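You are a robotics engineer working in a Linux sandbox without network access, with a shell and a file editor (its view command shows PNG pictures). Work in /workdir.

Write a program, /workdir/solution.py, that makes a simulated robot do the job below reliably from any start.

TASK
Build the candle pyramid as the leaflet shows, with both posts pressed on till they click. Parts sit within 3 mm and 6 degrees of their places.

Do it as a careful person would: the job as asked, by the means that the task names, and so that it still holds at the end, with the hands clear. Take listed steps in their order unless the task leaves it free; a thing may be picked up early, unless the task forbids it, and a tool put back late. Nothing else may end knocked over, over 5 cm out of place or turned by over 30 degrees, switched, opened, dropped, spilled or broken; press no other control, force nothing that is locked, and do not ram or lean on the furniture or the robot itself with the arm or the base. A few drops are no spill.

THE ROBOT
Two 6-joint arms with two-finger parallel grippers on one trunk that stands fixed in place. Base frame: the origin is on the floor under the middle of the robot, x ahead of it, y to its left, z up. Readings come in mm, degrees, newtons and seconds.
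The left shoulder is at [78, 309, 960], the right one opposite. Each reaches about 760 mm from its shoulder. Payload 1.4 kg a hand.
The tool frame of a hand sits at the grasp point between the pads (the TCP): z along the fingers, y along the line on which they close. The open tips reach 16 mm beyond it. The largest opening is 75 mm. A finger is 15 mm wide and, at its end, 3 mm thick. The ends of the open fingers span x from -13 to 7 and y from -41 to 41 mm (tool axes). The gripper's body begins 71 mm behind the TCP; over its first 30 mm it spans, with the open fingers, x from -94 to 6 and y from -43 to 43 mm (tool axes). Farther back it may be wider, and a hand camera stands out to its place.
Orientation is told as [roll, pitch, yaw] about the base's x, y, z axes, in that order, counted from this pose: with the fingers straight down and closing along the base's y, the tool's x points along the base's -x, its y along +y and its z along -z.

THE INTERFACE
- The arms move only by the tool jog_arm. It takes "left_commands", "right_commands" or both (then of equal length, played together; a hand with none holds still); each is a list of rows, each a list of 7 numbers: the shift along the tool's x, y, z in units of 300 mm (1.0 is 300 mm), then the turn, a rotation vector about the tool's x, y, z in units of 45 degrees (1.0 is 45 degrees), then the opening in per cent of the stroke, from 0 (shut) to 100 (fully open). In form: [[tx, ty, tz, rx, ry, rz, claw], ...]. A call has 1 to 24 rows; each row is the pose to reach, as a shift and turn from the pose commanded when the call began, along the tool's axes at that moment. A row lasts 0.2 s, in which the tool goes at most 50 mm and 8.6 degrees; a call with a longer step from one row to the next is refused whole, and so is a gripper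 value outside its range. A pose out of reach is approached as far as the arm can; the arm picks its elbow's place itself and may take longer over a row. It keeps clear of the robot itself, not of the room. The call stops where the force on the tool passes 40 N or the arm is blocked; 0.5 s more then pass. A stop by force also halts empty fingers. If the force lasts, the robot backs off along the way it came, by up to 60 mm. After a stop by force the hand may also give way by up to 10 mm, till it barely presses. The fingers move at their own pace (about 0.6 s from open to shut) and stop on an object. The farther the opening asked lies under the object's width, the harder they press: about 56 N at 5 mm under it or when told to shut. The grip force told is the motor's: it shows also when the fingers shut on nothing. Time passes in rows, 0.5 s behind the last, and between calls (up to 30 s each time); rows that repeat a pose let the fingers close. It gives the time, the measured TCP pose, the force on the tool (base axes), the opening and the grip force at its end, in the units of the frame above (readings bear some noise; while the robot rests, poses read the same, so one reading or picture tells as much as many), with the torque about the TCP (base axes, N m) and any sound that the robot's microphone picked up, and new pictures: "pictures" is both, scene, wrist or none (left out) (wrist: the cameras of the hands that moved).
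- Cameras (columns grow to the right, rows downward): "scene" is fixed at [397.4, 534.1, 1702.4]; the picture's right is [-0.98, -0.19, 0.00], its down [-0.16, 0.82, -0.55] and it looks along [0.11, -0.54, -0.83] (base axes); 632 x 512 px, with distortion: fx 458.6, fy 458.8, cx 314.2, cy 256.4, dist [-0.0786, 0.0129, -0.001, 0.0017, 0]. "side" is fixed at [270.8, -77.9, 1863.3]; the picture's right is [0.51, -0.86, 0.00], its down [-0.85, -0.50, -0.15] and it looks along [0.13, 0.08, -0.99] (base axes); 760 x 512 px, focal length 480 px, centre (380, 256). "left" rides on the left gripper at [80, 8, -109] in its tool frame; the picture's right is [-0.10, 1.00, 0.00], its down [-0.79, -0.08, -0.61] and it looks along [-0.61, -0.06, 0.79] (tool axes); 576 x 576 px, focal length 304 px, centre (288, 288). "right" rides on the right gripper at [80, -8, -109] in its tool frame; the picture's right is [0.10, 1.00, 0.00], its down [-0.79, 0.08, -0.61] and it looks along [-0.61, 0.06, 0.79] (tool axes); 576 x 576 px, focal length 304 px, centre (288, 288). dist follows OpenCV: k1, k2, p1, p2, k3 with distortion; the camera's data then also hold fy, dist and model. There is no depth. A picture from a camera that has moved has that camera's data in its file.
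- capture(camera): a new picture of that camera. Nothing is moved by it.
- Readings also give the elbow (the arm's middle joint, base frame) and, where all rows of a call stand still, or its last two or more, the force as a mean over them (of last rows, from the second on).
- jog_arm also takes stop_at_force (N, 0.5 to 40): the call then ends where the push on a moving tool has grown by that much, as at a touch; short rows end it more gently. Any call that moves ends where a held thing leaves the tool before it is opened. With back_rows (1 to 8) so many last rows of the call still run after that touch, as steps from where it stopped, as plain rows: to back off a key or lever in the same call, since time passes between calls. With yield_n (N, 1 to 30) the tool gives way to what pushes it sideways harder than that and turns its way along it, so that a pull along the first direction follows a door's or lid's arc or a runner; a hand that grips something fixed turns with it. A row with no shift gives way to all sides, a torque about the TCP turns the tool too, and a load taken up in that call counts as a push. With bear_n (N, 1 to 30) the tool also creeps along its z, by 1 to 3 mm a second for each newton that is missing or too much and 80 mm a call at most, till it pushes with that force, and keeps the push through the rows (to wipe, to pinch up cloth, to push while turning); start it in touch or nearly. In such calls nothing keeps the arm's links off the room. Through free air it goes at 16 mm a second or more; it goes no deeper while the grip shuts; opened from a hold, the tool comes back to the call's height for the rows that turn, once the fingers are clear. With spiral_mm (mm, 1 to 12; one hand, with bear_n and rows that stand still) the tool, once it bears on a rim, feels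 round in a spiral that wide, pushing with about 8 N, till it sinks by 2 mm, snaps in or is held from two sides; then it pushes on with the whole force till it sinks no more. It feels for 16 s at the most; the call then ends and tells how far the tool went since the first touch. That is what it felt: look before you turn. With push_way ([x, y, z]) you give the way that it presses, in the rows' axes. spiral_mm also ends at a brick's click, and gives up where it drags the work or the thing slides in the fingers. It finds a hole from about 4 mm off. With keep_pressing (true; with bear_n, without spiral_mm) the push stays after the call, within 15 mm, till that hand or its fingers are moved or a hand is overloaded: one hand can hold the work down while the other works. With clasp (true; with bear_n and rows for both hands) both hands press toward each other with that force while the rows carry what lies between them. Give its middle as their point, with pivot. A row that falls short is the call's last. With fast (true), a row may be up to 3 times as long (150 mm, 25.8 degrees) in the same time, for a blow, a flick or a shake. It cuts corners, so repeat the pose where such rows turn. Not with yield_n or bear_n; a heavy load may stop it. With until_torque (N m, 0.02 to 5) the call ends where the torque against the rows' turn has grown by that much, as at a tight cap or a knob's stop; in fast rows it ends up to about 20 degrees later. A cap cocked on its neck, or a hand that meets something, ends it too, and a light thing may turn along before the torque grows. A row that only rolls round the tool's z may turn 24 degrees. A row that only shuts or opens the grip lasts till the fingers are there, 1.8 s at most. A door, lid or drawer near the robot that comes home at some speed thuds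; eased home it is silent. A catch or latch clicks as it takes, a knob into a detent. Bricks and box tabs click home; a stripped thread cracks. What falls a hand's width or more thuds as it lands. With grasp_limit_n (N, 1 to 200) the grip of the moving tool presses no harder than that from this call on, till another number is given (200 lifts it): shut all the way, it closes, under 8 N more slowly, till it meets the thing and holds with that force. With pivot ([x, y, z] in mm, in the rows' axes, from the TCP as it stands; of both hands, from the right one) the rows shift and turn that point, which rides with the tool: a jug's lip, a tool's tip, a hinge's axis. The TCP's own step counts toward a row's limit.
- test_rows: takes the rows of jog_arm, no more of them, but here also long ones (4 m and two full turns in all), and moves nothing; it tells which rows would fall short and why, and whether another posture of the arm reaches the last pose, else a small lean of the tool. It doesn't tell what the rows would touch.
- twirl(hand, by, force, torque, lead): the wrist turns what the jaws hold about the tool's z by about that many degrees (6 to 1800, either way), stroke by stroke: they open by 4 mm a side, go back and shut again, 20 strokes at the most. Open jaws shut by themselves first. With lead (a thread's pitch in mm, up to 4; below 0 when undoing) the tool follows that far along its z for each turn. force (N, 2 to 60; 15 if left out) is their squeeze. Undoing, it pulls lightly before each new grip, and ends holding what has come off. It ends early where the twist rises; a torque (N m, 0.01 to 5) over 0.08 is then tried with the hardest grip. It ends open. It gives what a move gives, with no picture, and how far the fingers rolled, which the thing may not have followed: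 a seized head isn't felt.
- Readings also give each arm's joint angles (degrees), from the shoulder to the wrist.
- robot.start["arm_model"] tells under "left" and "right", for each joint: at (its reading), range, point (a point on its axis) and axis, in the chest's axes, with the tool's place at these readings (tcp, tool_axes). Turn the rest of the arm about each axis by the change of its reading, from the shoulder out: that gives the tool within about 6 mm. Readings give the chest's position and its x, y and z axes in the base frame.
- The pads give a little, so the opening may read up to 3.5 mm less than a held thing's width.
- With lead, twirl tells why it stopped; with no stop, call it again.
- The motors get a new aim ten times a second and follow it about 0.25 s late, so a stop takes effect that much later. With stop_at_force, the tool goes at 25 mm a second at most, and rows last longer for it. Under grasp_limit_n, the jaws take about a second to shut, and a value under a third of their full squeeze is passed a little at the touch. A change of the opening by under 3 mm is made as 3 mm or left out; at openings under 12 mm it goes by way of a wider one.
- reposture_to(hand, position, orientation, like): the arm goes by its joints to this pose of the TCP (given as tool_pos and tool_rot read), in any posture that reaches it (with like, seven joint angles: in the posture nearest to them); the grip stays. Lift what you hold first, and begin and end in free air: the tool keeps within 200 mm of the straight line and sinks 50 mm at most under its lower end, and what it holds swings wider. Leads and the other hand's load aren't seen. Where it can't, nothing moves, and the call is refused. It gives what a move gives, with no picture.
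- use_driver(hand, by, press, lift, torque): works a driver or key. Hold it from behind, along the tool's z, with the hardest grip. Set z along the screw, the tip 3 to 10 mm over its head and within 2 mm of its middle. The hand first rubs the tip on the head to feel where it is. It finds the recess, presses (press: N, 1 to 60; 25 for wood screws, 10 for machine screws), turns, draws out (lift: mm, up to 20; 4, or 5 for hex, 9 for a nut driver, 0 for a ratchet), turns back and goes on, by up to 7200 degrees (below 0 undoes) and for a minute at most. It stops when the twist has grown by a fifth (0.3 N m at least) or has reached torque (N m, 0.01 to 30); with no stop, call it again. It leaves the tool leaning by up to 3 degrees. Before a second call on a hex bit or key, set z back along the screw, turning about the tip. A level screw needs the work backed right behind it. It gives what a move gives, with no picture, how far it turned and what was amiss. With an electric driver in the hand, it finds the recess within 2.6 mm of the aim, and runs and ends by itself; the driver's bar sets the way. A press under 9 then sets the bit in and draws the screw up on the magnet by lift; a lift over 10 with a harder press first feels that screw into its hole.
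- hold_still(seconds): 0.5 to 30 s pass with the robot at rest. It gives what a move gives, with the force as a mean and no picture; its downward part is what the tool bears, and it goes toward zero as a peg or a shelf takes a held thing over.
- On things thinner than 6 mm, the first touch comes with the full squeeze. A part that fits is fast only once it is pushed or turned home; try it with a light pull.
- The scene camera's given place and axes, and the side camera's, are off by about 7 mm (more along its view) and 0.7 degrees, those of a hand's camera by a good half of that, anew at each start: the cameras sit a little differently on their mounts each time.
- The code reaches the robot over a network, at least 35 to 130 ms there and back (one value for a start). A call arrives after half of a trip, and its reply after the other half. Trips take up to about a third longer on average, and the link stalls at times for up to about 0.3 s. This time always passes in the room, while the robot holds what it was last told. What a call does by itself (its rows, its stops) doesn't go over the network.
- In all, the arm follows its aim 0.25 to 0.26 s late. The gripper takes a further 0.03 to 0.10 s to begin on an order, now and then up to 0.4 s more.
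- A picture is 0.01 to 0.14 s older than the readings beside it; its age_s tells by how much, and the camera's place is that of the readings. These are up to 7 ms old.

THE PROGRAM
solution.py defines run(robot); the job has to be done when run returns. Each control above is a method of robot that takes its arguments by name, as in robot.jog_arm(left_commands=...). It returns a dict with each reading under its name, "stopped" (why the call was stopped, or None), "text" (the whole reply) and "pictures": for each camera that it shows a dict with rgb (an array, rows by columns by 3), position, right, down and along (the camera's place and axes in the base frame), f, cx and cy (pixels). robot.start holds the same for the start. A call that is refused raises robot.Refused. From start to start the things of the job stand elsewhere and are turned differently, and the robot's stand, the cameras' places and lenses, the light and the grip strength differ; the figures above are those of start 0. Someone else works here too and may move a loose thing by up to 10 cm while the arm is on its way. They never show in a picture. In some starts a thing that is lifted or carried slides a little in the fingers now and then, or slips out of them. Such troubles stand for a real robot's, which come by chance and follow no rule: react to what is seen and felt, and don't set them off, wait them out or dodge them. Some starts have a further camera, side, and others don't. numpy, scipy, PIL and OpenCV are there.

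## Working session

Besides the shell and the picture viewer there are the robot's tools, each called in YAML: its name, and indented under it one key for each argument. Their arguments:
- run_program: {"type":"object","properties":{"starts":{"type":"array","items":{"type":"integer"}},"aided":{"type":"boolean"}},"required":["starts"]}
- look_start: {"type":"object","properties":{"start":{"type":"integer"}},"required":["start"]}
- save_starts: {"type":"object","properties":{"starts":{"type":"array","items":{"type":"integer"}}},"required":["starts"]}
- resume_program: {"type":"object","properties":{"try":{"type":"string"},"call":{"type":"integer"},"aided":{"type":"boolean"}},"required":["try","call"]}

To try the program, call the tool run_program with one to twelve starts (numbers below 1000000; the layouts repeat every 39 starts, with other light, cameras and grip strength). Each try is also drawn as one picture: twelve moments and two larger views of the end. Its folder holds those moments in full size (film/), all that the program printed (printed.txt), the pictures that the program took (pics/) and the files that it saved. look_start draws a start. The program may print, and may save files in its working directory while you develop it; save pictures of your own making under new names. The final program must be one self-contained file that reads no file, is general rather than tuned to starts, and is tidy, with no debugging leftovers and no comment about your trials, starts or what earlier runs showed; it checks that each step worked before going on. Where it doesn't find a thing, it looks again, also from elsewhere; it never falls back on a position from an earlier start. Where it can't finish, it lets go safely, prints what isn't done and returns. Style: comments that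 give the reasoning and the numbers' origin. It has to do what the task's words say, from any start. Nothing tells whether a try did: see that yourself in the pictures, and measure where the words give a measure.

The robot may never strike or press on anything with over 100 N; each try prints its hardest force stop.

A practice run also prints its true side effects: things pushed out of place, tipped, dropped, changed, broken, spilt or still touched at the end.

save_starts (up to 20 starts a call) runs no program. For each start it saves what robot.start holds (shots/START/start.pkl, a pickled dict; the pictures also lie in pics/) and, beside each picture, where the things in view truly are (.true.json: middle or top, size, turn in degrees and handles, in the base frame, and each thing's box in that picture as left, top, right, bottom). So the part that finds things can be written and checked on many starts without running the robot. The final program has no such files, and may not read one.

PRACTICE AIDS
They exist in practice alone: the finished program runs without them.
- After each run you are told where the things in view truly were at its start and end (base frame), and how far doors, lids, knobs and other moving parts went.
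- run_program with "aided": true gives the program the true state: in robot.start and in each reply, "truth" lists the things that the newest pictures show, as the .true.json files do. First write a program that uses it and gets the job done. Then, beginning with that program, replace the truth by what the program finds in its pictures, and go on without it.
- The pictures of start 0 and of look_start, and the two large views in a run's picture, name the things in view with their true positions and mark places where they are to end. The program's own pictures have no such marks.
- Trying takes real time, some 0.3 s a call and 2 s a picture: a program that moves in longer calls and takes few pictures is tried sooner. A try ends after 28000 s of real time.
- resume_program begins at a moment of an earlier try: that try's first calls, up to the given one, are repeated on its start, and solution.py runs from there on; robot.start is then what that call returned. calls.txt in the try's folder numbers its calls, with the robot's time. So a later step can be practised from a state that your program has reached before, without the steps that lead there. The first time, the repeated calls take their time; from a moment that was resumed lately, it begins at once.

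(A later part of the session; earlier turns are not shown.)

```bash
cd /workdir; cat src/80_job.py
```

```text
# --------------------------------------------------------------------------------------------
# Handling the parts
# --------------------------------------------------------------------------------------------

# The leaflet's steps: each part, what it sits on, where on that, and how deep it goes in.
STEPS = [(CUP, BASE, [(*ring, 22) for ring in RINGS], 8),
         (TURNTABLE, BASE, [(0, 0, 28)], 14),
         (SINGER, TURNTABLE, [(*peg, 6.6) for peg in SINGER_PEGS], 9),
         (CANDLE, CUP, [(0, 0, 13)], 14),
         (POST, BASE, [(*peg, 22) for peg in POST_PEGS], 14),
         (BAR, BASE, [(0, 0, 172.3)], 19.7),
         (SPINDLE, BASE, [(0, 0, 47.5)], 143),
         (FAN, SPINDLE, [(0, 0, 165.5)], 15)]
HUB_DEPTH = 20  # the last part of the spindle's way, inside the turntable's hub
FLEX = 0.5  # mm per newton by which a pushing hand reads lower than it is
SQUEEZE = {CANDLE: 18, POST: 200}  # newtons; wax is soft, and a post is pressed on by friction
PRESSES = (8, 14, 20, 25, 30, 33, 33)  # newtons; the task tells of 5 to about 25 for a push fit


def agreement(things):
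    """The last fit's score for several things together."""
    return sum(thing.score * thing.seen for thing in things) / (sum(t.seen for t in things) + 10)


class Handler(Bench):
    """Takes things, keeps track of them and lets them go."""

    def locate(self, arm, thing, first):
        """Fits a loose thing to a new close picture. Seen from afar, it may have been taken to
        stand a tray's height higher or lower, so a first look also tries that."""
        pictures, others, trials = [self.look(arm)], self.besides(thing), []
        sight = pictures[0].pose[:3, 3] - thing.middle()
        for rise in (0, 9, -9, 4.5, -4.5) if first else [0]:
            trial = Thing(thing.kind, shift(*sight * rise / max(sight[2], 60)) @ thing.pose)
            if first:
                snap(pictures, trial, others, 6)
            tilt = 0.5 if lean(trial.pose) < 4 else 4
            fit(pictures, [trial], [resting(trial, 5 if first else 2, 1.2, tilt)], others)
            trials.append((trial.score - abs(rise) / 150, trial))
            if trial.score > 0.5:
                break
        best = max(trials, key=lambda pair: pair[0])[1]
        trace("  locate", best.middle() - thing.middle(), best.score)
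        # The fingers hide much in a last look.
        if best.score < thing.kind.passing - (0.13 if first else 0.24):
            raise Hitch(f"the {thing.kind.name} is not where it was")
        thing.pose = best.pose

    def open_around(self, arm, thing, tool, width):
        """Opens the fingers wider than the least gap as long as the neighbours stay as far off."""
        q = arm.angles(tool)[0][None]
        spares = [spare for spare in (GAP, 9, 13)
                  if self.clearance(arm, q, width + 2 * spare, thing)[0][0] > spare - 4]
        arm.set_width(width + 2 * max([GAP - 3, *spares]))

    def lift(self, arm, least):
        """Rises straight up, and farther than least while the hand or its load is hemmed in."""
        tools = raised(arm.tool, least + np.arange(0, 151, 30))
        q, allowed = arm.angles(tools)
        arm.slide(tools[np.where(allowed, np.minimum(self.free(arm, q), 5), -np.inf).argmax()])

    def take(self, arm, thing, hold):
        holds = HOLDS[thing.kind]
        width, point = holds.widths[hold], holds.pads[hold]
        self.aimed = tool = efforts(self, arm, thing, thing.pose, only=[hold])[1][0]
        relative, rise = inv(thing.pose) @ tool, rise_over(thing, thing.pose, tool)
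        self.open_around(arm, thing, tool, width)
        self.travel(arm, arm.angles(raised(tool, rise))[0])
        self.locate(arm, thing, first=True)
        arm.wind_up(thing.pose @ relative, 2, PLUMB)
        arm.descend(thing.pose @ relative, point, 2)
        self.locate(arm, thing, first=False)
        for _ in range(3):
            arm.descend(thing.pose @ relative, point)
            trace("  at", gap(arm.tool, thing.pose @ relative, carry(arm.tool, point)))
            if norm(carry(arm.tool, point) - carry(thing.pose @ relative, point)) < 3:
                break
        opening = arm.width
        arm.squeeze(SQUEEZE.get(thing.kind, 35))
        trace("  width", arm.width, width)
        if not 0.8 * width - 3.5 < arm.width < width + 2:  # the pads give by up to 3.5 mm
            arm.set_width(opening)
            raise Hitch(f"the fingers missed the {thing.kind.name}")
        # The pads centre the thing and square it up.
        grip = inv(arm.tool) @ thing.pose
        middle = carry(grip @ relative, point)
        across = (0, 1, 0) - grip[1, 2] * grip[:3, 2]
        if thing.kind is BAR and not point[0]:
            across = grip[:3, 0] * np.sign(grip[1, 0])
        elif abs(grip[1, 2]) > 0.5:  # held by its ends
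            across = (0, 1, 0)
        squaring = np.r_[0, -middle[1], 0, np.degrees(np.cross(across, (0, 1, 0)))]
        arm.load, arm.hold, arm.grip = thing, hold, nudged(grip, squaring, middle)
        self.lift(arm, rise)

    def release(self, arm):
        """Lets go and rises clear."""
        thing = arm.load
        with suppress(Hitch):
            arm.relax()
        thing.pose, arm.load = arm.tool @ arm.grip, None
        self.open_around(arm, thing, arm.tool, HOLDS[thing.kind].widths[arm.hold])
        self.lift(arm, rise_over(thing, thing.pose, arm.tool))

    def in_hand(self, arm):
        """The mover for a held thing: it may slide along the pads and swing between them."""
        return [arm.load], arm.tool @ shift(z=8), (2.5, 0.5, 2.5, 1, 5, 1)

    def follow_load(self, arm, pictures):
        """Fits a held thing anew. If it has slid far, other swings and slides are tried."""
        thing, pads = arm.load, arm.tool @ shift(z=8)
        start, best = inv(pads) @ thing.pose, (0, thing.pose)
        for swing, drop in product((0, -8, 8, -18, 18), (0, 6, -6, 12)):
            thing.pose = pads @ turn("y", swing) @ start @ shift(z=-drop)
            fit(pictures, [thing], [self.in_hand(arm)], self.things, (4, 3, 2, 1.5, 1, 1))
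            best = max(best, (thing.score, thing.pose), key=lambda pair: pair[0])
            if not swing and not drop and thing.score > 0.45:
                break
        thing.score, thing.pose = best
        trace("  load", thing.score, gap(start, inv(pads) @ thing.pose, np.zeros(3)))
        arm.grip = inv(arm.tool) @ thing.pose

    def riders(self, host):
        """A thing and all that is built on it."""
        return [host] + [rider for thing in self.things if thing.host is host
                         for rider in self.riders(thing)]

    def move(self, host, pose):
        change = pose @ inv(host.pose)
        for thing in self.riders(host):
            thing.pose = change @ thing.pose

    def find_turn(self, pictures, host, most):
        """Tries all turns of a thing up to most degrees either way, favouring the last known."""
        start = host.pose

        def merit(yaw):
            self.move(host, start @ turn("z", yaw))
            return sum(snap(pictures, thing, self.things, 0) for thing in self.riders(host))
        yaws = np.arange(-most, most, 4 if host.kind is TURNTABLE else 1.5)
        merits = [merit(yaw) + 0.015 * (yaw == 0) for yaw in yaws]
        trace("  turn", yaws[np.argmax(merits)], max(merits) - np.median(merits))
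        merit(yaws[np.argmax(merits)])

    def track(self, pictures, host, arm=None):
        """Fits the pyramid, the part that is built on and what an arm holds to pictures from both
        hands. All ends up relative to the first camera, so the arms' own errors drop out."""
        def movers():
            return [(self.built(), self.base.pose, (3, 3, 2, 0.4, 0.4, 1.5))] + [
                ([each], each.pose, (2, 2, 2, 0.3, 0.3, 0.3)) for each in pictures[1:]]
        frame = [thing for thing in self.built() if thing.kind in (BASE, POST, BAR) or thing is host]
        starts = [(each, each.pose) for each in self.built() + pictures]
        for reach in (5, 12):
            fit(pictures, frame, movers(), self.things, (*range(reach, 3, -2), 3, 2))
            # The fan, once it is on, may hide all the rest.
            if agreement(frame) > 0.33 or not self.loose(FAN) and sum(t.seen for t in frame) < 100:
                break
            for each, pose in starts:
                each.pose = pose
        else:
            raise Hitch("the pyramid is not where it was")
        if host.kind is TURNTABLE:  # it spins at a touch
            self.find_turn(pictures, host, 60)
        held = [arm.load] if arm else []
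        if arm:
            self.follow_load(arm, pictures)
        plays = [(self.riders(host), host.pose, (0.6, 0.6, 0.5, 0.7, 0.7, 4))]
        fit(pictures, frame + held, movers() + plays * (host is not self.base)
            + [self.in_hand(arm) for _ in held], self.things, (3, 2, 1.5, 1, 1))
        trace("  track", agreement(frame), *[x for t in held for x in (t.score, gap(arm.tool @ arm.grip, t.pose, t.pose[:3, 3]))])
        if arm:
            arm.grip = inv(arm.tool) @ arm.load.pose

    def over(self, arm, pose, depth):
        """Carries the load to above a pose. Returns its spin about the pose's axis."""
        thing = arm.load
        (cost,), (self.aimed,) = efforts(self, arm, thing, pose, depth, [arm.hold])
        if not np.isfinite(cost):
            raise Hitch(f"the {thing.kind.name}'s place is blocked")
        spin = turn("z", bearing((inv(pose) @ self.aimed @ arm.grip)[:, 1]) - 90)
        if thing.kind is BAR:
            spin = turn("z", 180 * (spin[0, 0] < 0))
        self.travel(arm, arm.before(shift(z=depth + 4) @ self.aimed, 3.2))
        return spin

    def put_down(self, arm, pose):
        """Sets the load on the ground and finds how it has come to rest."""
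        thing = arm.load
        pose = pose @ self.over(arm, pose, 0)
        self.follow_load(arm, [self.look(arm)])
        point = carry(arm.grip, (0, 0, 0 if lean(pose) < 5 else thing.kind.height / 2))
        goal = shift(z=-2) @ pose @ inv(arm.grip)
        arm.wind_up(goal, 2, PLUMB)
        for stages in (2, 1):
            arm.descend(goal, point, stages)
        self.release(arm)
        self.locate(arm, thing, first=True)

    def place(self, host, place):
        """A seat's pose. It is upright and turned like the base, whatever its host's turn."""
        return shift(*carry(host.pose, place) - self.base.pose[:3, 3]) @ self.base.pose


class Insertion:
    """Puts an arm's load into its seat while the other hand's camera watches from the side.
    Heights are those of the load over its seat."""

    def __init__(self, bench, arm, host, place):
        self.bench, self.arm, self.watcher = bench, arm, bench.other(arm)
        self.thing, self.host, self.place = arm.load, host, place
        self.steering = TURNING if self.thing.kind is BAR else STEERING
        self.spin, self.side_view = np.eye(4), None

    def goal(self, height):
        seat = self.bench.place(self.host, self.place)
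        return seat @ shift(z=height) @ self.spin @ inv(self.arm.grip)

    def foot(self):
        return self.arm.grip[:3, 3]

    def miss(self, height):
        goal = self.goal(height)
        return gap(goal, self.arm.tool, carry(goal, self.foot()))

    def pictures(self):
        """One from each hand. The watcher stands still, so what was learnt of its pose holds on."""
        own, side_view = self.bench.look(self.arm), self.bench.look(self.watcher)
        if self.side_view:
            side_view.pose = self.side_view.pose @ inv(self.side_view.reckoned()) @ side_view.pose
        self.side_view = side_view
        return [own, side_view]

    def look(self):
        self.bench.track(self.pictures(), self.host, self.arm)
        trace("  look", self.miss(0))
        if self.thing.score < 0.25:
            raise Hitch(f"the {self.thing.kind.name} is not to be seen in the hand")

    def approach(self, depth):
        bench, arm, seat = self.bench, self.arm, self.bench.place(self.host, self.place)
        self.spin = bench.over(arm, seat, depth)
        mouth = carry(seat, np.r_[circle(13, 8, depth + 2), circle(16, 8, depth + 20)])
        bench.best_view(self.watcher, mouth, (220, 260, 310, 370), (arm.tool @ arm.mount)[:3, 3],
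                        arm.angles(self.goal(0))[0])
        self.look()

    def enter(self, depth):
        """One try at the seat's mouth. Returns whether the foot has gone in."""
        arm, inside = self.arm, max(depth - 20, 0)
        arm.wind_up(self.goal(depth + 1), 3.2, self.steering)
        for stages in (3, 2):
            arm.descend(self.goal(depth + 1), self.foot(), stages, self.steering)
            self.look()
        arm.descend(self.goal(depth + 1), self.foot(), 1, self.steering)
        trace("  mouth", self.miss(depth))
        if self.miss(depth)[2] > 4:
            arm.descend(self.goal(depth), self.foot(), 1, self.steering)
            trace("  mouth", self.miss(depth))
        # The wrist rests while the foot enters, so that a chamfer can steer it.
        arm.descend(self.goal(depth - 6), self.foot(), 1, SHOULDER)
        trace("  sunk", self.miss(depth))
        for newtons in (0, 2, 4, 6):
            if self.miss(inside)[2] + FLEX * newtons < 1.5 or norm(self.miss(0)[:2]) > 5:
                break
            arm.descend(self.goal(inside - 2), self.foot(), 1, self.steering, newtons)
            trace("  again", self.miss(depth))
        arm.relax()
        trace("  relaxed", self.miss(depth))
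        if not self.entered(depth):  # the part may have turned in the fingers on its way in
            self.look()
        return self.entered(depth)

    def entered(self, depth):
        return self.miss(depth)[2] < -4 and norm(self.miss(0)[:2]) < 5

    def thread(self):
        """Lowers the spindle through the bush. Returns whether its foot has gone into the hub."""
        for height in (HUB_DEPTH + 25, HUB_DEPTH + 12, 0):
            self.arm.slide(self.goal(height))
            self.look()
        return self.miss(0)[2] < HUB_DEPTH - 8

    def press(self):
        """Pushes a post down, harder each time. Returns whether it has clicked."""
        for newtons in PRESSES:
            if "snap" not in self.arm.sounds:
                self.arm.press(self.foot(), newtons)
                trace("  press", newtons, self.miss(0), self.arm.sounds, self.arm.strain(self.foot(), newtons))
        return "snap" in self.arm.sounds

    def run(self, depth):
        kind, self.arm.sounds = self.thing.kind, ""
        self.approach(depth)
        for _ in range(6):
            if self.enter(depth):
                break
            self.bench.lift(self.arm, 15)
            self.look()
        else:
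            raise Hitch(f"the {kind.name} does not go in")
        if kind is SPINDLE and not any(self.thread() for _ in range(4)):
            raise Hitch("the spindle does not find the turntable's hub")
        if kind is POST and not self.press():
            raise Hitch("the post does not click")
```

```bash
cd /workdir/dev; cat g6.py g7.py bank.py rp.py r12.py; cat hi.sh c1.py c2.py
```

```text
"""g6.py RUN a b KIND [index]: least model clearance to a thing per call (dead band + lag model)"""
from bank import *
import sys
TAU=np.array([.12,.05,.145,.265,.275,.235]);FR=np.array([.6,1.1,1.1,.85,.65,.68])
def motion(K,i):
    n,k,r=K.L[i];s=int('right_commands' in k);rows=np.array(k[('left','right')[s]+'_commands']);sg=1-2*s
    q,w,aim=K.Q[i-1][s];T=shift(*(rows[:,:3]*300).T);T[:,:3,:3]=Rotation.from_rotvec(rows[:,3:6]*45,degrees=True).as_matrix()
    A=np.r_[[aim],angles(sg,links(sg,aim)[2]@T)]
    t=np.arange(0,.2*(len(A)-1)+.35,.02);U=np.transpose([np.interp(t,.2*np.arange(len(A)),A[:,j]) for j in range(6)])-BALANCE;x=q.copy();X=[]
    for u in U:
        d=u-x;x=x+(1-np.exp(-.02/TAU))*(d-np.clip(d,-FR,FR));X.append(x)
    return s,np.array(X)[::3],K.Q[i][s][1]
def scan(K,a,b,things,lim=40):
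    for i in range(a,b+1):
        if K.L[i][0]!='jog_arm' or 'refused' in K.L[i][2]: continue
        s,X,w=motion(K,i);arm=K.B.arms[s]
        D=np.array([[min((t.distance(c.reshape(-1,3)).reshape(c.shape[:2])-r).min() for t in things)] for c,r in arm_spheres(arm,X,w)]).ravel()
        if D.min()<lim: print(i,arm.side,len(X),D,'from',arm.links(X[0])[2][:3,3],'to',arm.links(X[-1])[2][:3,3],np.array(K.L[i][2][arm.side+'_tool_rot']))
if __name__=='__main__':
    for run,a,b in (('031_start6',328,518),('031_start22',121,294)):
        K=Bank(run);post=max(K.B.loose(POST),key=lambda t:t.pose[1,3]);print(run,post.pose[:3,3]);scan(K,a,b,[post])
from bank import *
def overlay(K,i,size=480):
    p=K.pic(i);im=np.ascontiguousarray(np.clip((p.tone/1e3)*20-20,0,255).astype(np.uint8)[...,::-1]);o=K.B.other(p.arm);q,w=p.postures[o];eye=p.pose[:3,3]
    im=cv2.resize(im,None,fx=2,fy=2,interpolation=cv2.INTER_CUBIC)
    for g,(C,R) in enumerate(arm_spheres(o,q,w)):
        m=np.zeros(im.shape[:2],np.uint8)
        for c,r in zip(C,R):
            d=c-eye;n=norm(d);u=np.cross(d,(0,0,1));u/=norm(u);v=np.cross(d/n,u);rr=r*n/np.sqrt(n*n-r*r)
            P=c+rr*(circle(1,24)[:,:1]*u+circle(1,24)[:,1:2]*v);px,z=p.project(P)
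            if z.min()>15: cv2.fillConvexPoly(m,np.int32(px*2+.5),1)
        cv2.drawContours(im,cv2.findContours(m,cv2.RETR_EXTERNAL,cv2.CHAIN_APPROX_NONE)[0],-1,[(0,255,0),(0,255,0),(0,255,255),(255,255,0),(255,0,255),(0,0,255),(255,128,0)][g],2)
    return cv2.resize(im,(size,size),interpolation=cv2.INTER_AREA)[::-1,::-1].copy()
if __name__=='__main__':
    ims=[]
    for run in ('031_start0','031_start1','031_start6','031_start18'):
        K=Bank(run);c=[]
        for i in K.caps:
            K.pose(i);side=K.L[i][1]['camera'];a=K.B.arms[side=='right'];o=K.B.other(a);cam=a.tool@a.mount;E,W,T=o.links(o.q)
            P=np.array([carry(W,(0,0,0)),carry(W,(74,0,0)),carry(T,(-44,0,-115)),carry(E,(170,0,60))]);l=carry(inv(cam),P);uv=l[:,:2]/l[:,2:]*304
            ok=(l[:,2]>120)&(abs(uv)<250).all(1)&((uv[:,1]<-40)|(abs(uv[:,0])>150))
            if ok.sum()>=3: c.append((ok.sum(),i,carry(inv(W),cam[:3,3])))
        c.sort(key=lambda x:-x[0]);got=[]
        for n,i,v in c:
            if all(norm(v-g)>120 for g in got) and len(got)<3: got.append(v);ims.append(overlay(K,i));print(run,i,n,v)
    sheet(ims,4,'../v/x.png')
"""Bank(run): pictures and truth of a recorded try, for the current source."""
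import os;os.environ['OPENBLAS_NUM_THREADS']='1'
import sol;from sol import *
import pickle,glob,zlib,time
from replay import Fake,draw,folder
from data import sheet
from rp import offset
np.set_printoptions(precision=1,suppress=True,linewidth=200)
NAMES={'brass candle cup':CUP,'pyramid candle':CANDLE,'turntable':TURNTABLE,'carol singer':SINGER,'cross bar':BAR,'spindle':SPINDLE,'fan wheel':FAN,'turned post':POST}
class Bank:
    def __init__(s,run):
        s.d=folder(run);s.L=L=pickle.load(open(s.d+'/log.pkl','rb'));s.R=Fake(L,1e9,s.d,offset(s.d));s.S=pickle.load(open(s.d+'/states.pkl','rb'));s.B=s.state(min(s.S))
        arms=[Arm(s.R,x) for x in('left','right')];s.Q={}
        for i,(n,k,r) in enumerate(L):
            for a in arms:
                if n=='jog_arm' and a.side+'_commands' in k and 'refused' not in r:
                    w=np.array(k[a.side+'_commands'][-1]);D=shift(*w[:3]*300);D[:3,:3]=Rotation.from_rotvec(w[3:6]*45,degrees=True).as_matrix()
                    a.aim=angles(a.sign,links(a.sign,a.aim)[2]@D);a.note(r,bool(r["stopped"] or "out of reach" in r["text"]))
                if n=='capture' and k['camera']==a.side: a.note_pose(camera_pose(r['pictures'][a.side])@inv(a.given_mount))
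            s.Q[i]=[(a.q,a.width,a.aim) for a in arms]
        s.caps=[i for i,(n,k,r) in enumerate(L) if n=='capture' and k['camera']!='scene']
        tb=[t for i in range(len(L)) for t in L[i][2].get('truth',[]) if t['name']=='pyramid base'][0];y=tb['yaw']+90;y+=round((bearing(s.B.base.pose[:,0])-y)/180)*180
        s.G=s.B.base.pose@inv(shift(*tb['centre'][:2],740)@turn('z',y))
    def state(s,n): return load_state(s.R,s.S[max(k for k in s.S if k<=n)])
    def pose(s,i):
        for a,(q,w,aim) in zip(s.B.arms,s.Q[i]): a.q,a.width,a.aim=q,w,aim
    def pic(s,i):
        s.pose(i);s.R.i=i;side=s.L[i][1]['camera'];p=Picture(s.B.arms[side=='right'],s.R.un(s.L[i][2])['pictures'][side],s.B.arms);p.i=i;return p
    def truth(s,i=0): return [(NAMES[t['name']],carry(s.G,t['centre']),t['yaw']+bearing(s.G[:,0]),t['tilt']) for t in s.L[i][2]['truth'] if t['name'] in NAMES]
"""rp(run, call, upto, cur=False): replays build() from the checkpoint at or before `call`; cur=True uses the current source."""
import os;os.environ['OPENBLAS_NUM_THREADS']='1'
from replay import *
import io,contextlib,zlib
_L={}
def log(run):
    if run not in _L: _L.clear();_L[run]=pickle.load(open(folder(run)+'/log.pkl','rb'))
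    return _L[run]
def module(path):
    M=types.ModuleType('m');sys.modules['m']=M;exec(compile(open(path).read(),path,'exec'),M.__dict__);M.FITS=[];return M
def offset(d):
    S=pickle.load(open(d+'/states.pkl','rb'));n=min(S,default=None);return 0 if n is None else pickle.loads(zlib.decompress(S[n]))['call']-n
_M={}
def rp(run,call,upto,cur=False,prep=None,callers=('track','locate','sits','follow_load'),go=True):
    d=folder(run);L=log(run);path='/workdir/dev/sol.py' if cur else d+'/solution.py'
    key=open(path).read()
    if key not in _M: _M[key]=module(path);_M[key].fit0=_M[key].fit
    M=_M[key];M.FITS=[];M.TRACE.clear();M.L=L;M.R=R=Fake(L,upto,d,offset(d));M._R[:]=[R];M.LIMIT=(1e9,99)
    def fit(pictures,things,movers,others,*a,**k):
        r=M.fit0(pictures,things,movers,others,*a,**k);c=sys._getframe(1).f_code.co_name
        if callers is None or c in callers: M.FITS.append((R.i,c,[copy.copy(p) for p in pictures],[copy.copy(t) for t in things],[copy.copy(t) for t in others if t not in things]))
        return r
    M.fit=fit
    if prep: prep(M)
    if call==0: M.B=M.Builder(R)
    else:
        S=pickle.load(open(d+'/states.pkl','rb'));n=max(k for k in S if k<=call);R.i=n;R.log=[0]*(n+1);M.B=M.load_state(R,S[n])
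    if go:
        try:
            with contextlib.redirect_stdout(io.StringIO()):
                if call==0: getattr(M.B,'prepare',M.B.survey)()
                M.B.build()
        except End as e: M.end=str(e)
    return M
def tiles(M,fits,size=240,pad=25,whole=False,tag=''):
    ims=[]
    for i,c,P,T,O in fits:
        for p in P:
            im=draw(M,p,T,O,None if whole else T[-1],size,pad);cv2.putText(im,f'{tag} {i} {c[:4]} {T[-1].score:.2f} n{T[-1].seen}',(3,14),0,.45,(255,255,255),1,cv2.LINE_AA);ims.append(im)
    return ims
from rp import *
ims=[]
for s,cs in [(172,[111,114,217,220])]:
    for c in cs:
        M=rp(f'034_start{s}',c,c);F=[f for f in M.FITS if f[0]==c];print(c,[(f[3][0].middle(),round(f[3][0].score,2),f[3][0].seen) for f in F]);ims+=tiles(M,F[-1:],tag=s,size=400,pad=60)
sheet(ims,4,'../v/x.png')
#!/bin/bash
# hi.sh RUN [lines before] [max hitches]: trace before each hitch, without stock lines
grep -v " stock \| turn \| track " /workdir/runs/$1/trace.txt | grep -B${2:-6} -m${3:-8} HITCH | cut -c1-130
from bank import *
import sys
K=Bank(sys.argv[1])
for i in range(int(sys.argv[2]),int(sys.argv[3])+1):
    n,k,r=K.L[i]
    if n=='jog_arm':
        s='left' if 'left_commands' in k else 'right'
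        print(i,s,len(k[s+'_commands']),'t%.1f'%r['clock'],np.array(r[s+'_tool_pos']),np.array(r[s+'_tool_rot']),'F',np.array(r[s+'_force']),'w',r[s+'_width'],r['stopped'],r.get('heard',''))
    else: print(i,n,k)
"""c2.py RUN a b: joint angles per call"""
from bank import *
import sys
K=Bank(sys.argv[1])
for i in range(int(sys.argv[2]),int(sys.argv[3])+1):
    n,k,r=K.L[i]
    if n=='jog_arm':
        s=int('right_commands' in k);a=K.B.arms[s];q,w,aim=K.Q[i][s];T=a.links(q)[2]
        print(i,a.side[0],len(k[a.side+'_commands']),'q',q,'lead',aim-q,'tcp',T[:3,3],'w',w,r.get('stopped') or '',r.get('heard',''))
```

```bash
cd /workdir; ls runs | tail -20; grep -n "plan post" runs/034_start180/trace.txt | head; cat dev/rec.py; cat exp/full.py; cat dev/build.py
```

```text
030_start23
030_start37
031_start0
031_start1
031_start13
031_start16
031_start18
031_start2
031_start22
031_start6
032_start16
033_start0
034_start158
034_start162
034_start169
034_start172
034_start174
034_start178
034_start180
034_start193
362:618 plan post [599.9 -251.3 833.7] 0.07 4.01
393:661 plan post [601.4 -171.3 833.4] 0.05 1.10
501:808 plan post [448.8 -209.9 1031.5] 13.89 0.83
603:942 plan post [448.2 -191.1 1037.2] 12.25 1.02
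705:1076 plan post [467.2 -165.3 1040.6] 10.29 2.48


# ---- dev harness: record every call and reply ----
import pickle as _pickle, traceback as _tb, time as _time, zlib as _zlib, base64 as _b64
class _Rec:
    def __init__(s, robot):
        s._r = robot; s.start = robot.start; s.Refused = robot.Refused; s.log = [('start', {}, s._pack(robot.start))]
    def _pack(s, r):
        r = dict(r, real=_time.time(), cpu=_time.process_time())
        if r.get('pictures'):
            r['pictures'] = {k: dict(v, rgb=None if 'log' in vars(s) else cv2.imencode('.png', v['rgb'])[1]) for k, v in r['pictures'].items() if k in ('left', 'right')}
        return r
    def __getattr__(s, name):
        f = getattr(s._r, name)
        def call(**kw):
            try: r = f(**kw)
            except s.Refused as e:
                s.log.append((name, kw, dict(refused=str(e)))); raise
            s.log.append((name, kw, s._pack(r))); return r
        return call
_run = run
EXTRA, TRACE, STATES, _R = [], [], {}, []
def judge(T):
    N = lambda n: [t for t in T if t['name'] == n]
    if not N('pyramid base'): return 'no base in truth'
    b = N('pyramid base')[0]; B = shift(*b['centre'][:2], 740) @ turn('z', b['yaw'] + 90); tt = N('turntable')
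    seats = {'brass candle cup': [(*r, 35.5) for r in RINGS], 'pyramid candle': [(*r, 71.5) for r in RINGS], 'turntable': [(0, 0, 48)],
             'turned post': [(*p, 107) for p in POST_PEGS], 'cross bar': [(0, 0, 181)], 'spindle': [(0, 0, 138)], 'fan wheel': [(0, 0, 232)], 'carol singer': [0] * 3}
    out = []; worst = 0
    for n, S in seats.items():
        if len(N(n)) < len(S): out.append('%d %s unseen' % (len(S) - len(N(n)), n))
        for t in N(n):
            p = carry(inv(B), t['centre'])
            e = np.hypot(np.hypot(*p[:2]) - 33, p[2] - 61) if n == 'carol singer' else norm(np.array(S) - p, axis=1).min()
            if e > 3 or t['tilt'] > 5: out.append('BAD %s off %.0f tilt %d' % (n, e, t['tilt']))
            else: worst = max(worst, e)
    return 'worst %.1f ' % worst + '; '.join(out)
def _one_thread():
    import ctypes
    cv2.setNumThreads(1)
        for n in ('scipy_openblas_set_num_threads64_', 'scipy_openblas_set_num_threads', 'openblas_set_num_threads64_', 'openblas_set_num_threads'):
            with suppress(Exception): getattr(ctypes.CDLL(p), n)(1)
def run(robot):
    np.set_printoptions(precision=1, suppress=True, linewidth=200)
    _one_thread(); r = _Rec(robot); t = _time.time(); c = _time.process_time(); _R[:] = [r]; r.t0 = t
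    try: _run(r)
    except Exception: print(_tb.format_exc()[-400:]); TRACE.append(_tb.format_exc())
    finally:
        if 'truth' in robot.start:
            try: trace('JUDGE', judge(r.capture(camera='scene')['truth'])); print(TRACE[-1][:150])
            except Exception: print(_tb.format_exc()[-300:])
        _pickle.dump(r.log, open('log.pkl', 'wb')); _pickle.dump(STATES, open('states.pkl', 'wb')); open('trace.txt', 'w').write('\n'.join(TRACE) + '\n')
        print('calls', len(r.log), 'pics', sum(n == 'capture' for n, _, _ in r.log), 'real %.0f cpu %.0f' % (_time.time() - t, _time.process_time() - c))

def _fmt(x):
    if isinstance(x, (float, np.floating)): return '%.2f' % x
    if isinstance(x, np.ndarray) and x.dtype.kind == 'f': return '[' + ' '.join('%.1f' % v for v in x.ravel()) + ']'
    if isinstance(x, (list, tuple)): return '(' + ' '.join(map(_fmt, x)) + ')'
    return str(x)
def trace(*a):
    TRACE.append('%d ' % (len(_R[0].log) - 1 if _R else 0) + ' '.join(map(_fmt, a)))
def load_state(robot, blob):
    S = _pickle.loads(_zlib.decompress(_b64.b85decode(blob) if isinstance(blob, str) else blob))
    b = Builder.__new__(Builder); b.robot = robot; b.floor, b.room = S['floor'].astype(float), S['room'].astype(float)
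    kinds = {(k.name, k.height): k for k in [BASE, *PARTS, *HOLDERS.values()]}
    b.things = [Thing(kinds.get(t[:2]) or next(k for k in kinds.values() if k.name == t[0]), t[2]) for t in S['things']]; b.base = b.things[0]
    for t, r in zip(b.things, S['things']): t.score, t.host, t.seat = r[3], None if r[4] is None else b.things[r[4]], r[5]
    b.arms = []
    for d, l in zip(S['arms'], S['loads']):
        a = Arm.__new__(Arm); a.sounds, a.astray = '', False; vars(a).update(d); a.robot = robot; a.load = None if l is None else b.things[l]; b.arms.append(a)
    b.wall, b.back = b.base.pose[1, 3] - 615, np.inf; b.call0 = S['call']; b.unknown, b.tours, b.handled, b.aimed, b.failed = 0, 1, None, np.eye(4), []
    for k, v in S.get('more', {}).items(): setattr(b, k, v)
    return b
def checkpoint(b, seat):
    idx = {id(t): i for i, t in enumerate(b.things)}; n = len(b.robot.log) - 1
    trace('==', seat and seat[0].name, 'call', n + getattr(b, 'call0', 0))
    late = _R and 't0' in vars(_R[0]) and (_time.time() - _R[0].t0 > LIMIT[0] or sum('HITCH' in t for t in TRACE) > LIMIT[1])
    STATES[n] = _zlib.compress(_pickle.dumps(dict(arms=[{k: v for k, v in vars(a).items() if k not in ('robot', 'load')} for a in b.arms],
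        loads=[idx.get(id(a.load)) for a in b.arms], floor=b.floor.astype(np.int16), room=np.minimum(b.room, 250).astype(np.uint8), call=n + getattr(b, 'call0', 0),
        things=[(t.kind.name, t.kind.height, t.pose, t.score, idx.get(id(t.host)), t.seat) for t in b.things],
        more={k: v for k, v in vars(b).items() if k not in ('robot', 'arms', 'things', 'base', 'floor', 'room', 'handled', 'call0')})))
    if late: raise TimeoutError('dev limit')
LIMIT = globals().get('LIMIT', (2000, 5))
LIMIT = (5000, 4)
"""build.py dev [exp/file.py] [RUN:CALL] | final | lib: concatenates src/*.py (+ experiment + recorder) into solution.py"""
import sys,glob,os,re
os.chdir('/workdir')
src=''.join(open(f).read() for f in sorted(glob.glob('src/*.py')))
open('dev/sol.py','w').write(src+open('dev/rec.py').read())
a=sys.argv[1:]
if a==['lib']: sys.exit()
if a!=['final']:
    for f in [f for f in a if ':' in f]:
        import pickle,zlib,base64
        run,n=f.split(':');d=sorted(glob.glob('runs/'+run+'*'),key=len)[0];S=pickle.load(open(d+'/states.pkl','rb'))[int(n)]
        src+='\nSTATE = '+repr(base64.b85encode(S).decode())+'\n';print('resume',d,'at call',pickle.loads(zlib.decompress(S))['call'])
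        src=src.replace('builder = Builder(robot)','builder = load_state(robot, STATE)').replace('        builder.prepare()\n','')
    src+=''.join('\n'+open(f).read() for f in a if f.endswith('.py'))+open('dev/rec.py').read()
else: src=re.sub(r'(?m)^ *(trace|checkpoint)\(.*\n','',src).rstrip()+'\n'
open('solution.py','w').write(src)
print(len(src.split('\n')),'lines')
```

```bash
cd /workdir; sed -n 362,440p runs/034_start180/trace.txt | cut -c1-140; cd dev; python c1.py 034_start180 661 700 | cut -c1-150
```

```text
618 plan post [599.9 -251.3 833.7] 0.07 4.01
618   right tilt 52.00 
624   locate [-1.1 -0.6 -0.1] 0.70
627   locate [0.7 0.2 -0.9] 0.66
628   at [-2.9 -0.3 -4.7 -0.1 1.0 0.2]
629   at [0.5 -0.9 0.8 -0.0 -0.2 0.2]
630   width 18.90 19.80
637   load 0.51 [-1.5 -0.0 -0.4 -0.5 0.3 0.7]
637   track 0.58 0.61 [-0.2 -0.1 -0.5 0.0 -0.1 -0.0]
637   look [-6.7 8.2 51.4 2.5 -0.1 2.0]
641   load 0.61 [0.2 0.0 -0.2 0.0 -0.1 0.0]
641   track 0.58 0.63 [0.4 0.2 -0.0 0.1 -0.2 -0.0]
641   look [-6.8 1.2 29.6 0.8 0.3 1.2]
644   load 0.62 [-0.1 0.0 0.1 -0.0 -0.1 0.0]
644   track 0.53 0.62 [-0.2 -0.1 0.0 -0.0 0.1 -0.0]
644   look [-1.7 1.4 25.8 0.8 -0.2 0.8]
645   mouth [1.1 0.9 4.5 0.3 -0.3 0.4]
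646   mouth [1.6 1.5 4.7 0.4 -0.4 0.5]
647   sunk [-0.9 1.9 -2.6 0.1 0.1 0.5]
648   again [0.4 -0.8 -12.5 -0.2 0.4 0.2]
649   again [0.0 1.5 -12.5 -0.1 0.4 0.5]
650   again [0.3 0.3 -13.2 -0.2 0.5 0.4]
651   again [-0.6 1.4 -13.8 -0.2 0.5 0.5]
652   relaxed [0.9 0.5 -12.4 -0.1 0.4 0.3]
653   press 8 [0.0 1.9 2.0 -0.1 0.3 0.5]  [0.0 3.6 2.3 7.3 -0.4 0.0]
654   press 14 [0.9 0.4 1.1 -0.1 0.3 0.5]  [0.1 6.3 4.1 12.8 -0.7 0.0]
655   press 20 [0.8 1.1 1.2 -0.1 0.3 0.6]  [0.1 9.0 5.9 18.3 -1.0 0.0]
656   press 25 [-2.3 0.2 -3.2 -0.3 0.5 0.8] snap [0.1 11.2 7.3 22.6 -1.3 0.1]
661   track 0.60
661   sits post [0.7 0.5 -1.3] 0.16 0.70 259
661 == post call 661
661 plan post [601.4 -171.3 833.4] 0.05 1.10
661   right tilt 36.00 
666   locate [-2.3 0.1 0.1] 0.69
669   locate [1.0 0.1 -1.2] 0.58
670   at [7.4 1.6 8.7 0.4 -1.2 -0.5]
671   at [3.7 1.9 5.8 0.4 -0.4 -0.7]
672   at [3.8 1.1 5.7 0.2 -0.4 -1.0]
673   width 18.90 19.80
680   load 0.48 [-0.8 -0.1 -0.4 -0.6 -0.1 0.4]
680   track 0.49 0.62 [-0.0 -0.0 0.0 0.0 -0.0 -0.0]
680   look [-15.7 0.8 50.7 2.6 0.9 1.8]
684   load 0.58 [0.5 -0.0 -0.5 -0.0 -0.2 0.0]
684   track 0.65 0.58 [-0.1 -0.1 -0.1 -0.2 0.3 0.0]
684   look [-12.4 1.7 14.7 0.3 1.8 0.6]
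687   load 0.55 [-0.3 -0.0 0.2 0.0 0.1 -0.0]
687   track 0.63 0.57 [-0.1 -0.0 0.0 0.0 -0.1 -0.0]
687   look [-10.2 1.2 13.8 0.1 1.6 0.5]
688   mouth [-7.9 1.6 0.4 -0.0 1.5 0.2]
689   sunk [-8.8 2.0 0.2 -0.2 2.0 0.3]
690   relaxed [-11.8 0.1 -0.4 -0.7 2.8 0.3]
692   load 0.58 [-0.0 -0.0 0.1 -0.0 0.1 0.0]
692   track 0.65 0.58 [-0.1 -0.0 0.1 0.0 0.0 -0.0]
692   look [-11.2 -1.0 14.1 -0.8 2.7 0.2]
695   load 0.53 [0.5 -0.0 -0.3 0.0 0.4 -0.0]
695   track 0.65 0.60 [0.3 0.3 0.1 -0.0 0.1 0.0]
695   look [-17.0 -5.3 30.4 -1.8 4.0 0.3]
699   load 0.54 [-0.5 0.0 0.3 -0.0 -0.3 0.0]
699   track 0.64 0.56 [-0.1 -0.0 0.0 0.1 -0.2 -0.0]
699   look [-16.8 0.1 14.8 -0.2 3.5 1.2]
702   load 0.57 [-0.1 -0.0 0.1 0.0 0.1 -0.0]
702   track 0.63 0.58 [-0.1 -0.0 0.0 0.0 -0.0 -0.0]
702   look [-17.2 -5.7 4.1 -1.5 4.1 0.7]
703   mouth [-11.9 -6.4 -6.6 -1.8 3.4 0.3]
704   sunk [-17.5 -9.7 -6.2 -2.3 4.4 0.4]
705   relaxed [-21.5 -11.6 -4.8 -2.7 5.0 0.4]
707   load 0.45 [0.5 -0.0 -0.4 -0.0 0.3 0.0]
707   track 0.61 0.54 [-0.3 -0.2 -0.1 -0.3 0.4 0.0]
707   look [-22.5 -14.6 7.8 -3.2 5.3 0.5]
710   load 0.54 [0.1 -0.0 -0.4 -0.0 -0.3 0.0]
710   track 0.67 0.57 [0.1 0.1 -0.1 0.0 -0.0 0.0]
710   look [-28.0 -18.3 22.8 -4.0 6.6 0.4]
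714   load 0.40 [-0.1 0.0 0.1 -0.0 -0.5 0.0]
714   track 0.63 0.40 [0.1 0.1 -0.0 0.0 -0.1 -0.0]
714   look [-19.0 -2.0 13.2 -0.2 3.5 0.8]
717   load 0.54 [-0.5 -0.0 0.3 0.0 0.2 -0.0]
717   track 0.66 0.57 [-0.1 -0.1 0.0 0.1 -0.1 -0.0]
717   look [-16.6 -6.0 5.1 -1.3 3.9 0.3]
718   mouth [-11.9 -6.1 -7.0 -1.4 3.2 -0.0]
661 capture {'camera': 'left'}
662 left 24 t1216.5 [ 281.3  380.6 1044.5] [  0.4 -28.3  20.9] F [3.4 0.4 4.3] w 40.0 None 
663 right 1 t1217.3 [623.4  -7.1 953. ] [ -3.9 -48.1  26.2] F [-12.2  -6.7  -3.3] w 45.9 None 
664 right 2 t1218.4 [623.8  -6.5 971.4] [ -3.7 -49.6  26.2] F [-0.5 -0.8 -3.8] w 45.9 None 
665 right 12 t1221.4 [ 595.1 -173.4  962.3] [ -2.5 -34.8  21. ] F [10.8  3.4  2. ] w 45.9 None 
666 capture {'camera': 'right'}
667 right 18 t1225.7 [ 582.9 -175.6  876.7] [ -1.1 -32.3  20.3] F [0.7 0.2 2.7] w 45.9 None 
668 right 4 t1227.1 [ 582.  -174.3  864.8] [ -1.2 -31.3  20.5] F [-10.2  -2.9  -1. ] w 45.9 None 
669 capture {'camera': 'right'}
670 right 4 t1228.8 [ 593.2 -172.1  872.2] [ -1.8 -34.1  21.1] F [-3.3 -1.2 -2.5] w 45.9 None 
671 right 4 t1230.2 [ 596.8 -171.8  875.3] [ -2.1 -34.9  21.5] F [-5.1 -0.8 -2.7] w 45.9 None 
672 right 4 t1231.6 [ 596.9 -171.2  875.5] [ -1.8 -35.   21.6] F [-4.  -0.9 -2.3] w 45.9 None 
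673 right 2 t1232.8 [ 597.  -170.5  876.2] [ -1.9 -35.   21.7] F [-4.1 -1.4  0.3] w 18.9 None 
674 right 12 t1235.8 [ 596.2 -171.   942.5] [ -1.6 -33.5  21.9] F [-2.   0.2 -4. ] w 18.9 None 
675 right 11 t1238.8 [ 476.8    3.2 1000. ] [  1.3 -34.4  32.8] F [5.9 4.1 1. ] w 18.9 None 
676 right 8 t1241.0 [474.7   6.  940. ] [  0.7 -36.2  33.2] F [8.7 4.8 1.5] w 18.9 None 
677 left 24 t1247.2 [408.5  92.1 848.2] [-11.7 -68.1 -65.7] F [1.1 1.6 1.7] w 40.0 None 
678 left 7 t1249.2 [397.9  81.6 837. ] [ -9.6 -69.7 -71.4] F [0.3 1.  2.7] w 40.0 None 
679 capture {'camera': 'right'}
680 capture {'camera': 'left'}
681 right 3 t1251.0 [479.7  12.3 924.3] [ -0.3 -35.7  33.2] F [-8.  -7.  -1.7] w 18.9 None 
682 right 4 t1252.4 [481.8   9.7 905. ] [ -0.7 -33.6  33.1] F [-10.   -6.6  -2.4] w 18.9 None 
683 capture {'camera': 'right'}
684 capture {'camera': 'left'}
685 right 4 t1254.3 [483.5  10.1 903.8] [ -1.1 -33.6  33.1] F [-9.  -6.6  1.8] w 18.9 None 
686 capture {'camera': 'right'}
687 capture {'camera': 'left'}
688 right 4 t1256.1 [485.   10.5 903.8] [ -1.3 -33.6  33. ] F [-10.2  -6.5   1. ] w 18.9 None 
689 right 4 t1257.5 [485.1  11.4 903.6] [ -1.1 -33.1  33. ] F [-7.9 -7.2  0.9] w 18.9 None 
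690 right 1 t1258.5 [483.9  10.7 904.3] [ -1.1 -32.3  33. ] F [-6.7 -5.9 -0.5] w 18.9 None 
691 capture {'camera': 'right'}
692 capture {'camera': 'left'}
693 right 4 t1260.3 [481.9   8.7 921.3] [ -1.2 -31.1  33.1] F [-6.3 -5.1 -4.4] w 18.9 None 
694 capture {'camera': 'right'}
695 capture {'camera': 'left'}
696 right 6 t1262.5 [479.8   9.1 925.4] [  0.4 -34.   33.2] F [8.  6.1 1.5] w 18.9 None 
697 right 4 t1264.1 [480.6   9.6 905.2] [ -0.1 -32.   33.4] F [-8.8 -6.4 -2.1] w 18.9 None 
698 capture {'camera': 'right'}
699 capture {'camera': 'left'}
700 right 4 t1265.9 [481.5   7.  894.3] [ -1.1 -30.9  33.4] F [-7.2 -5.7 -1.6] w 18.9 None 
```

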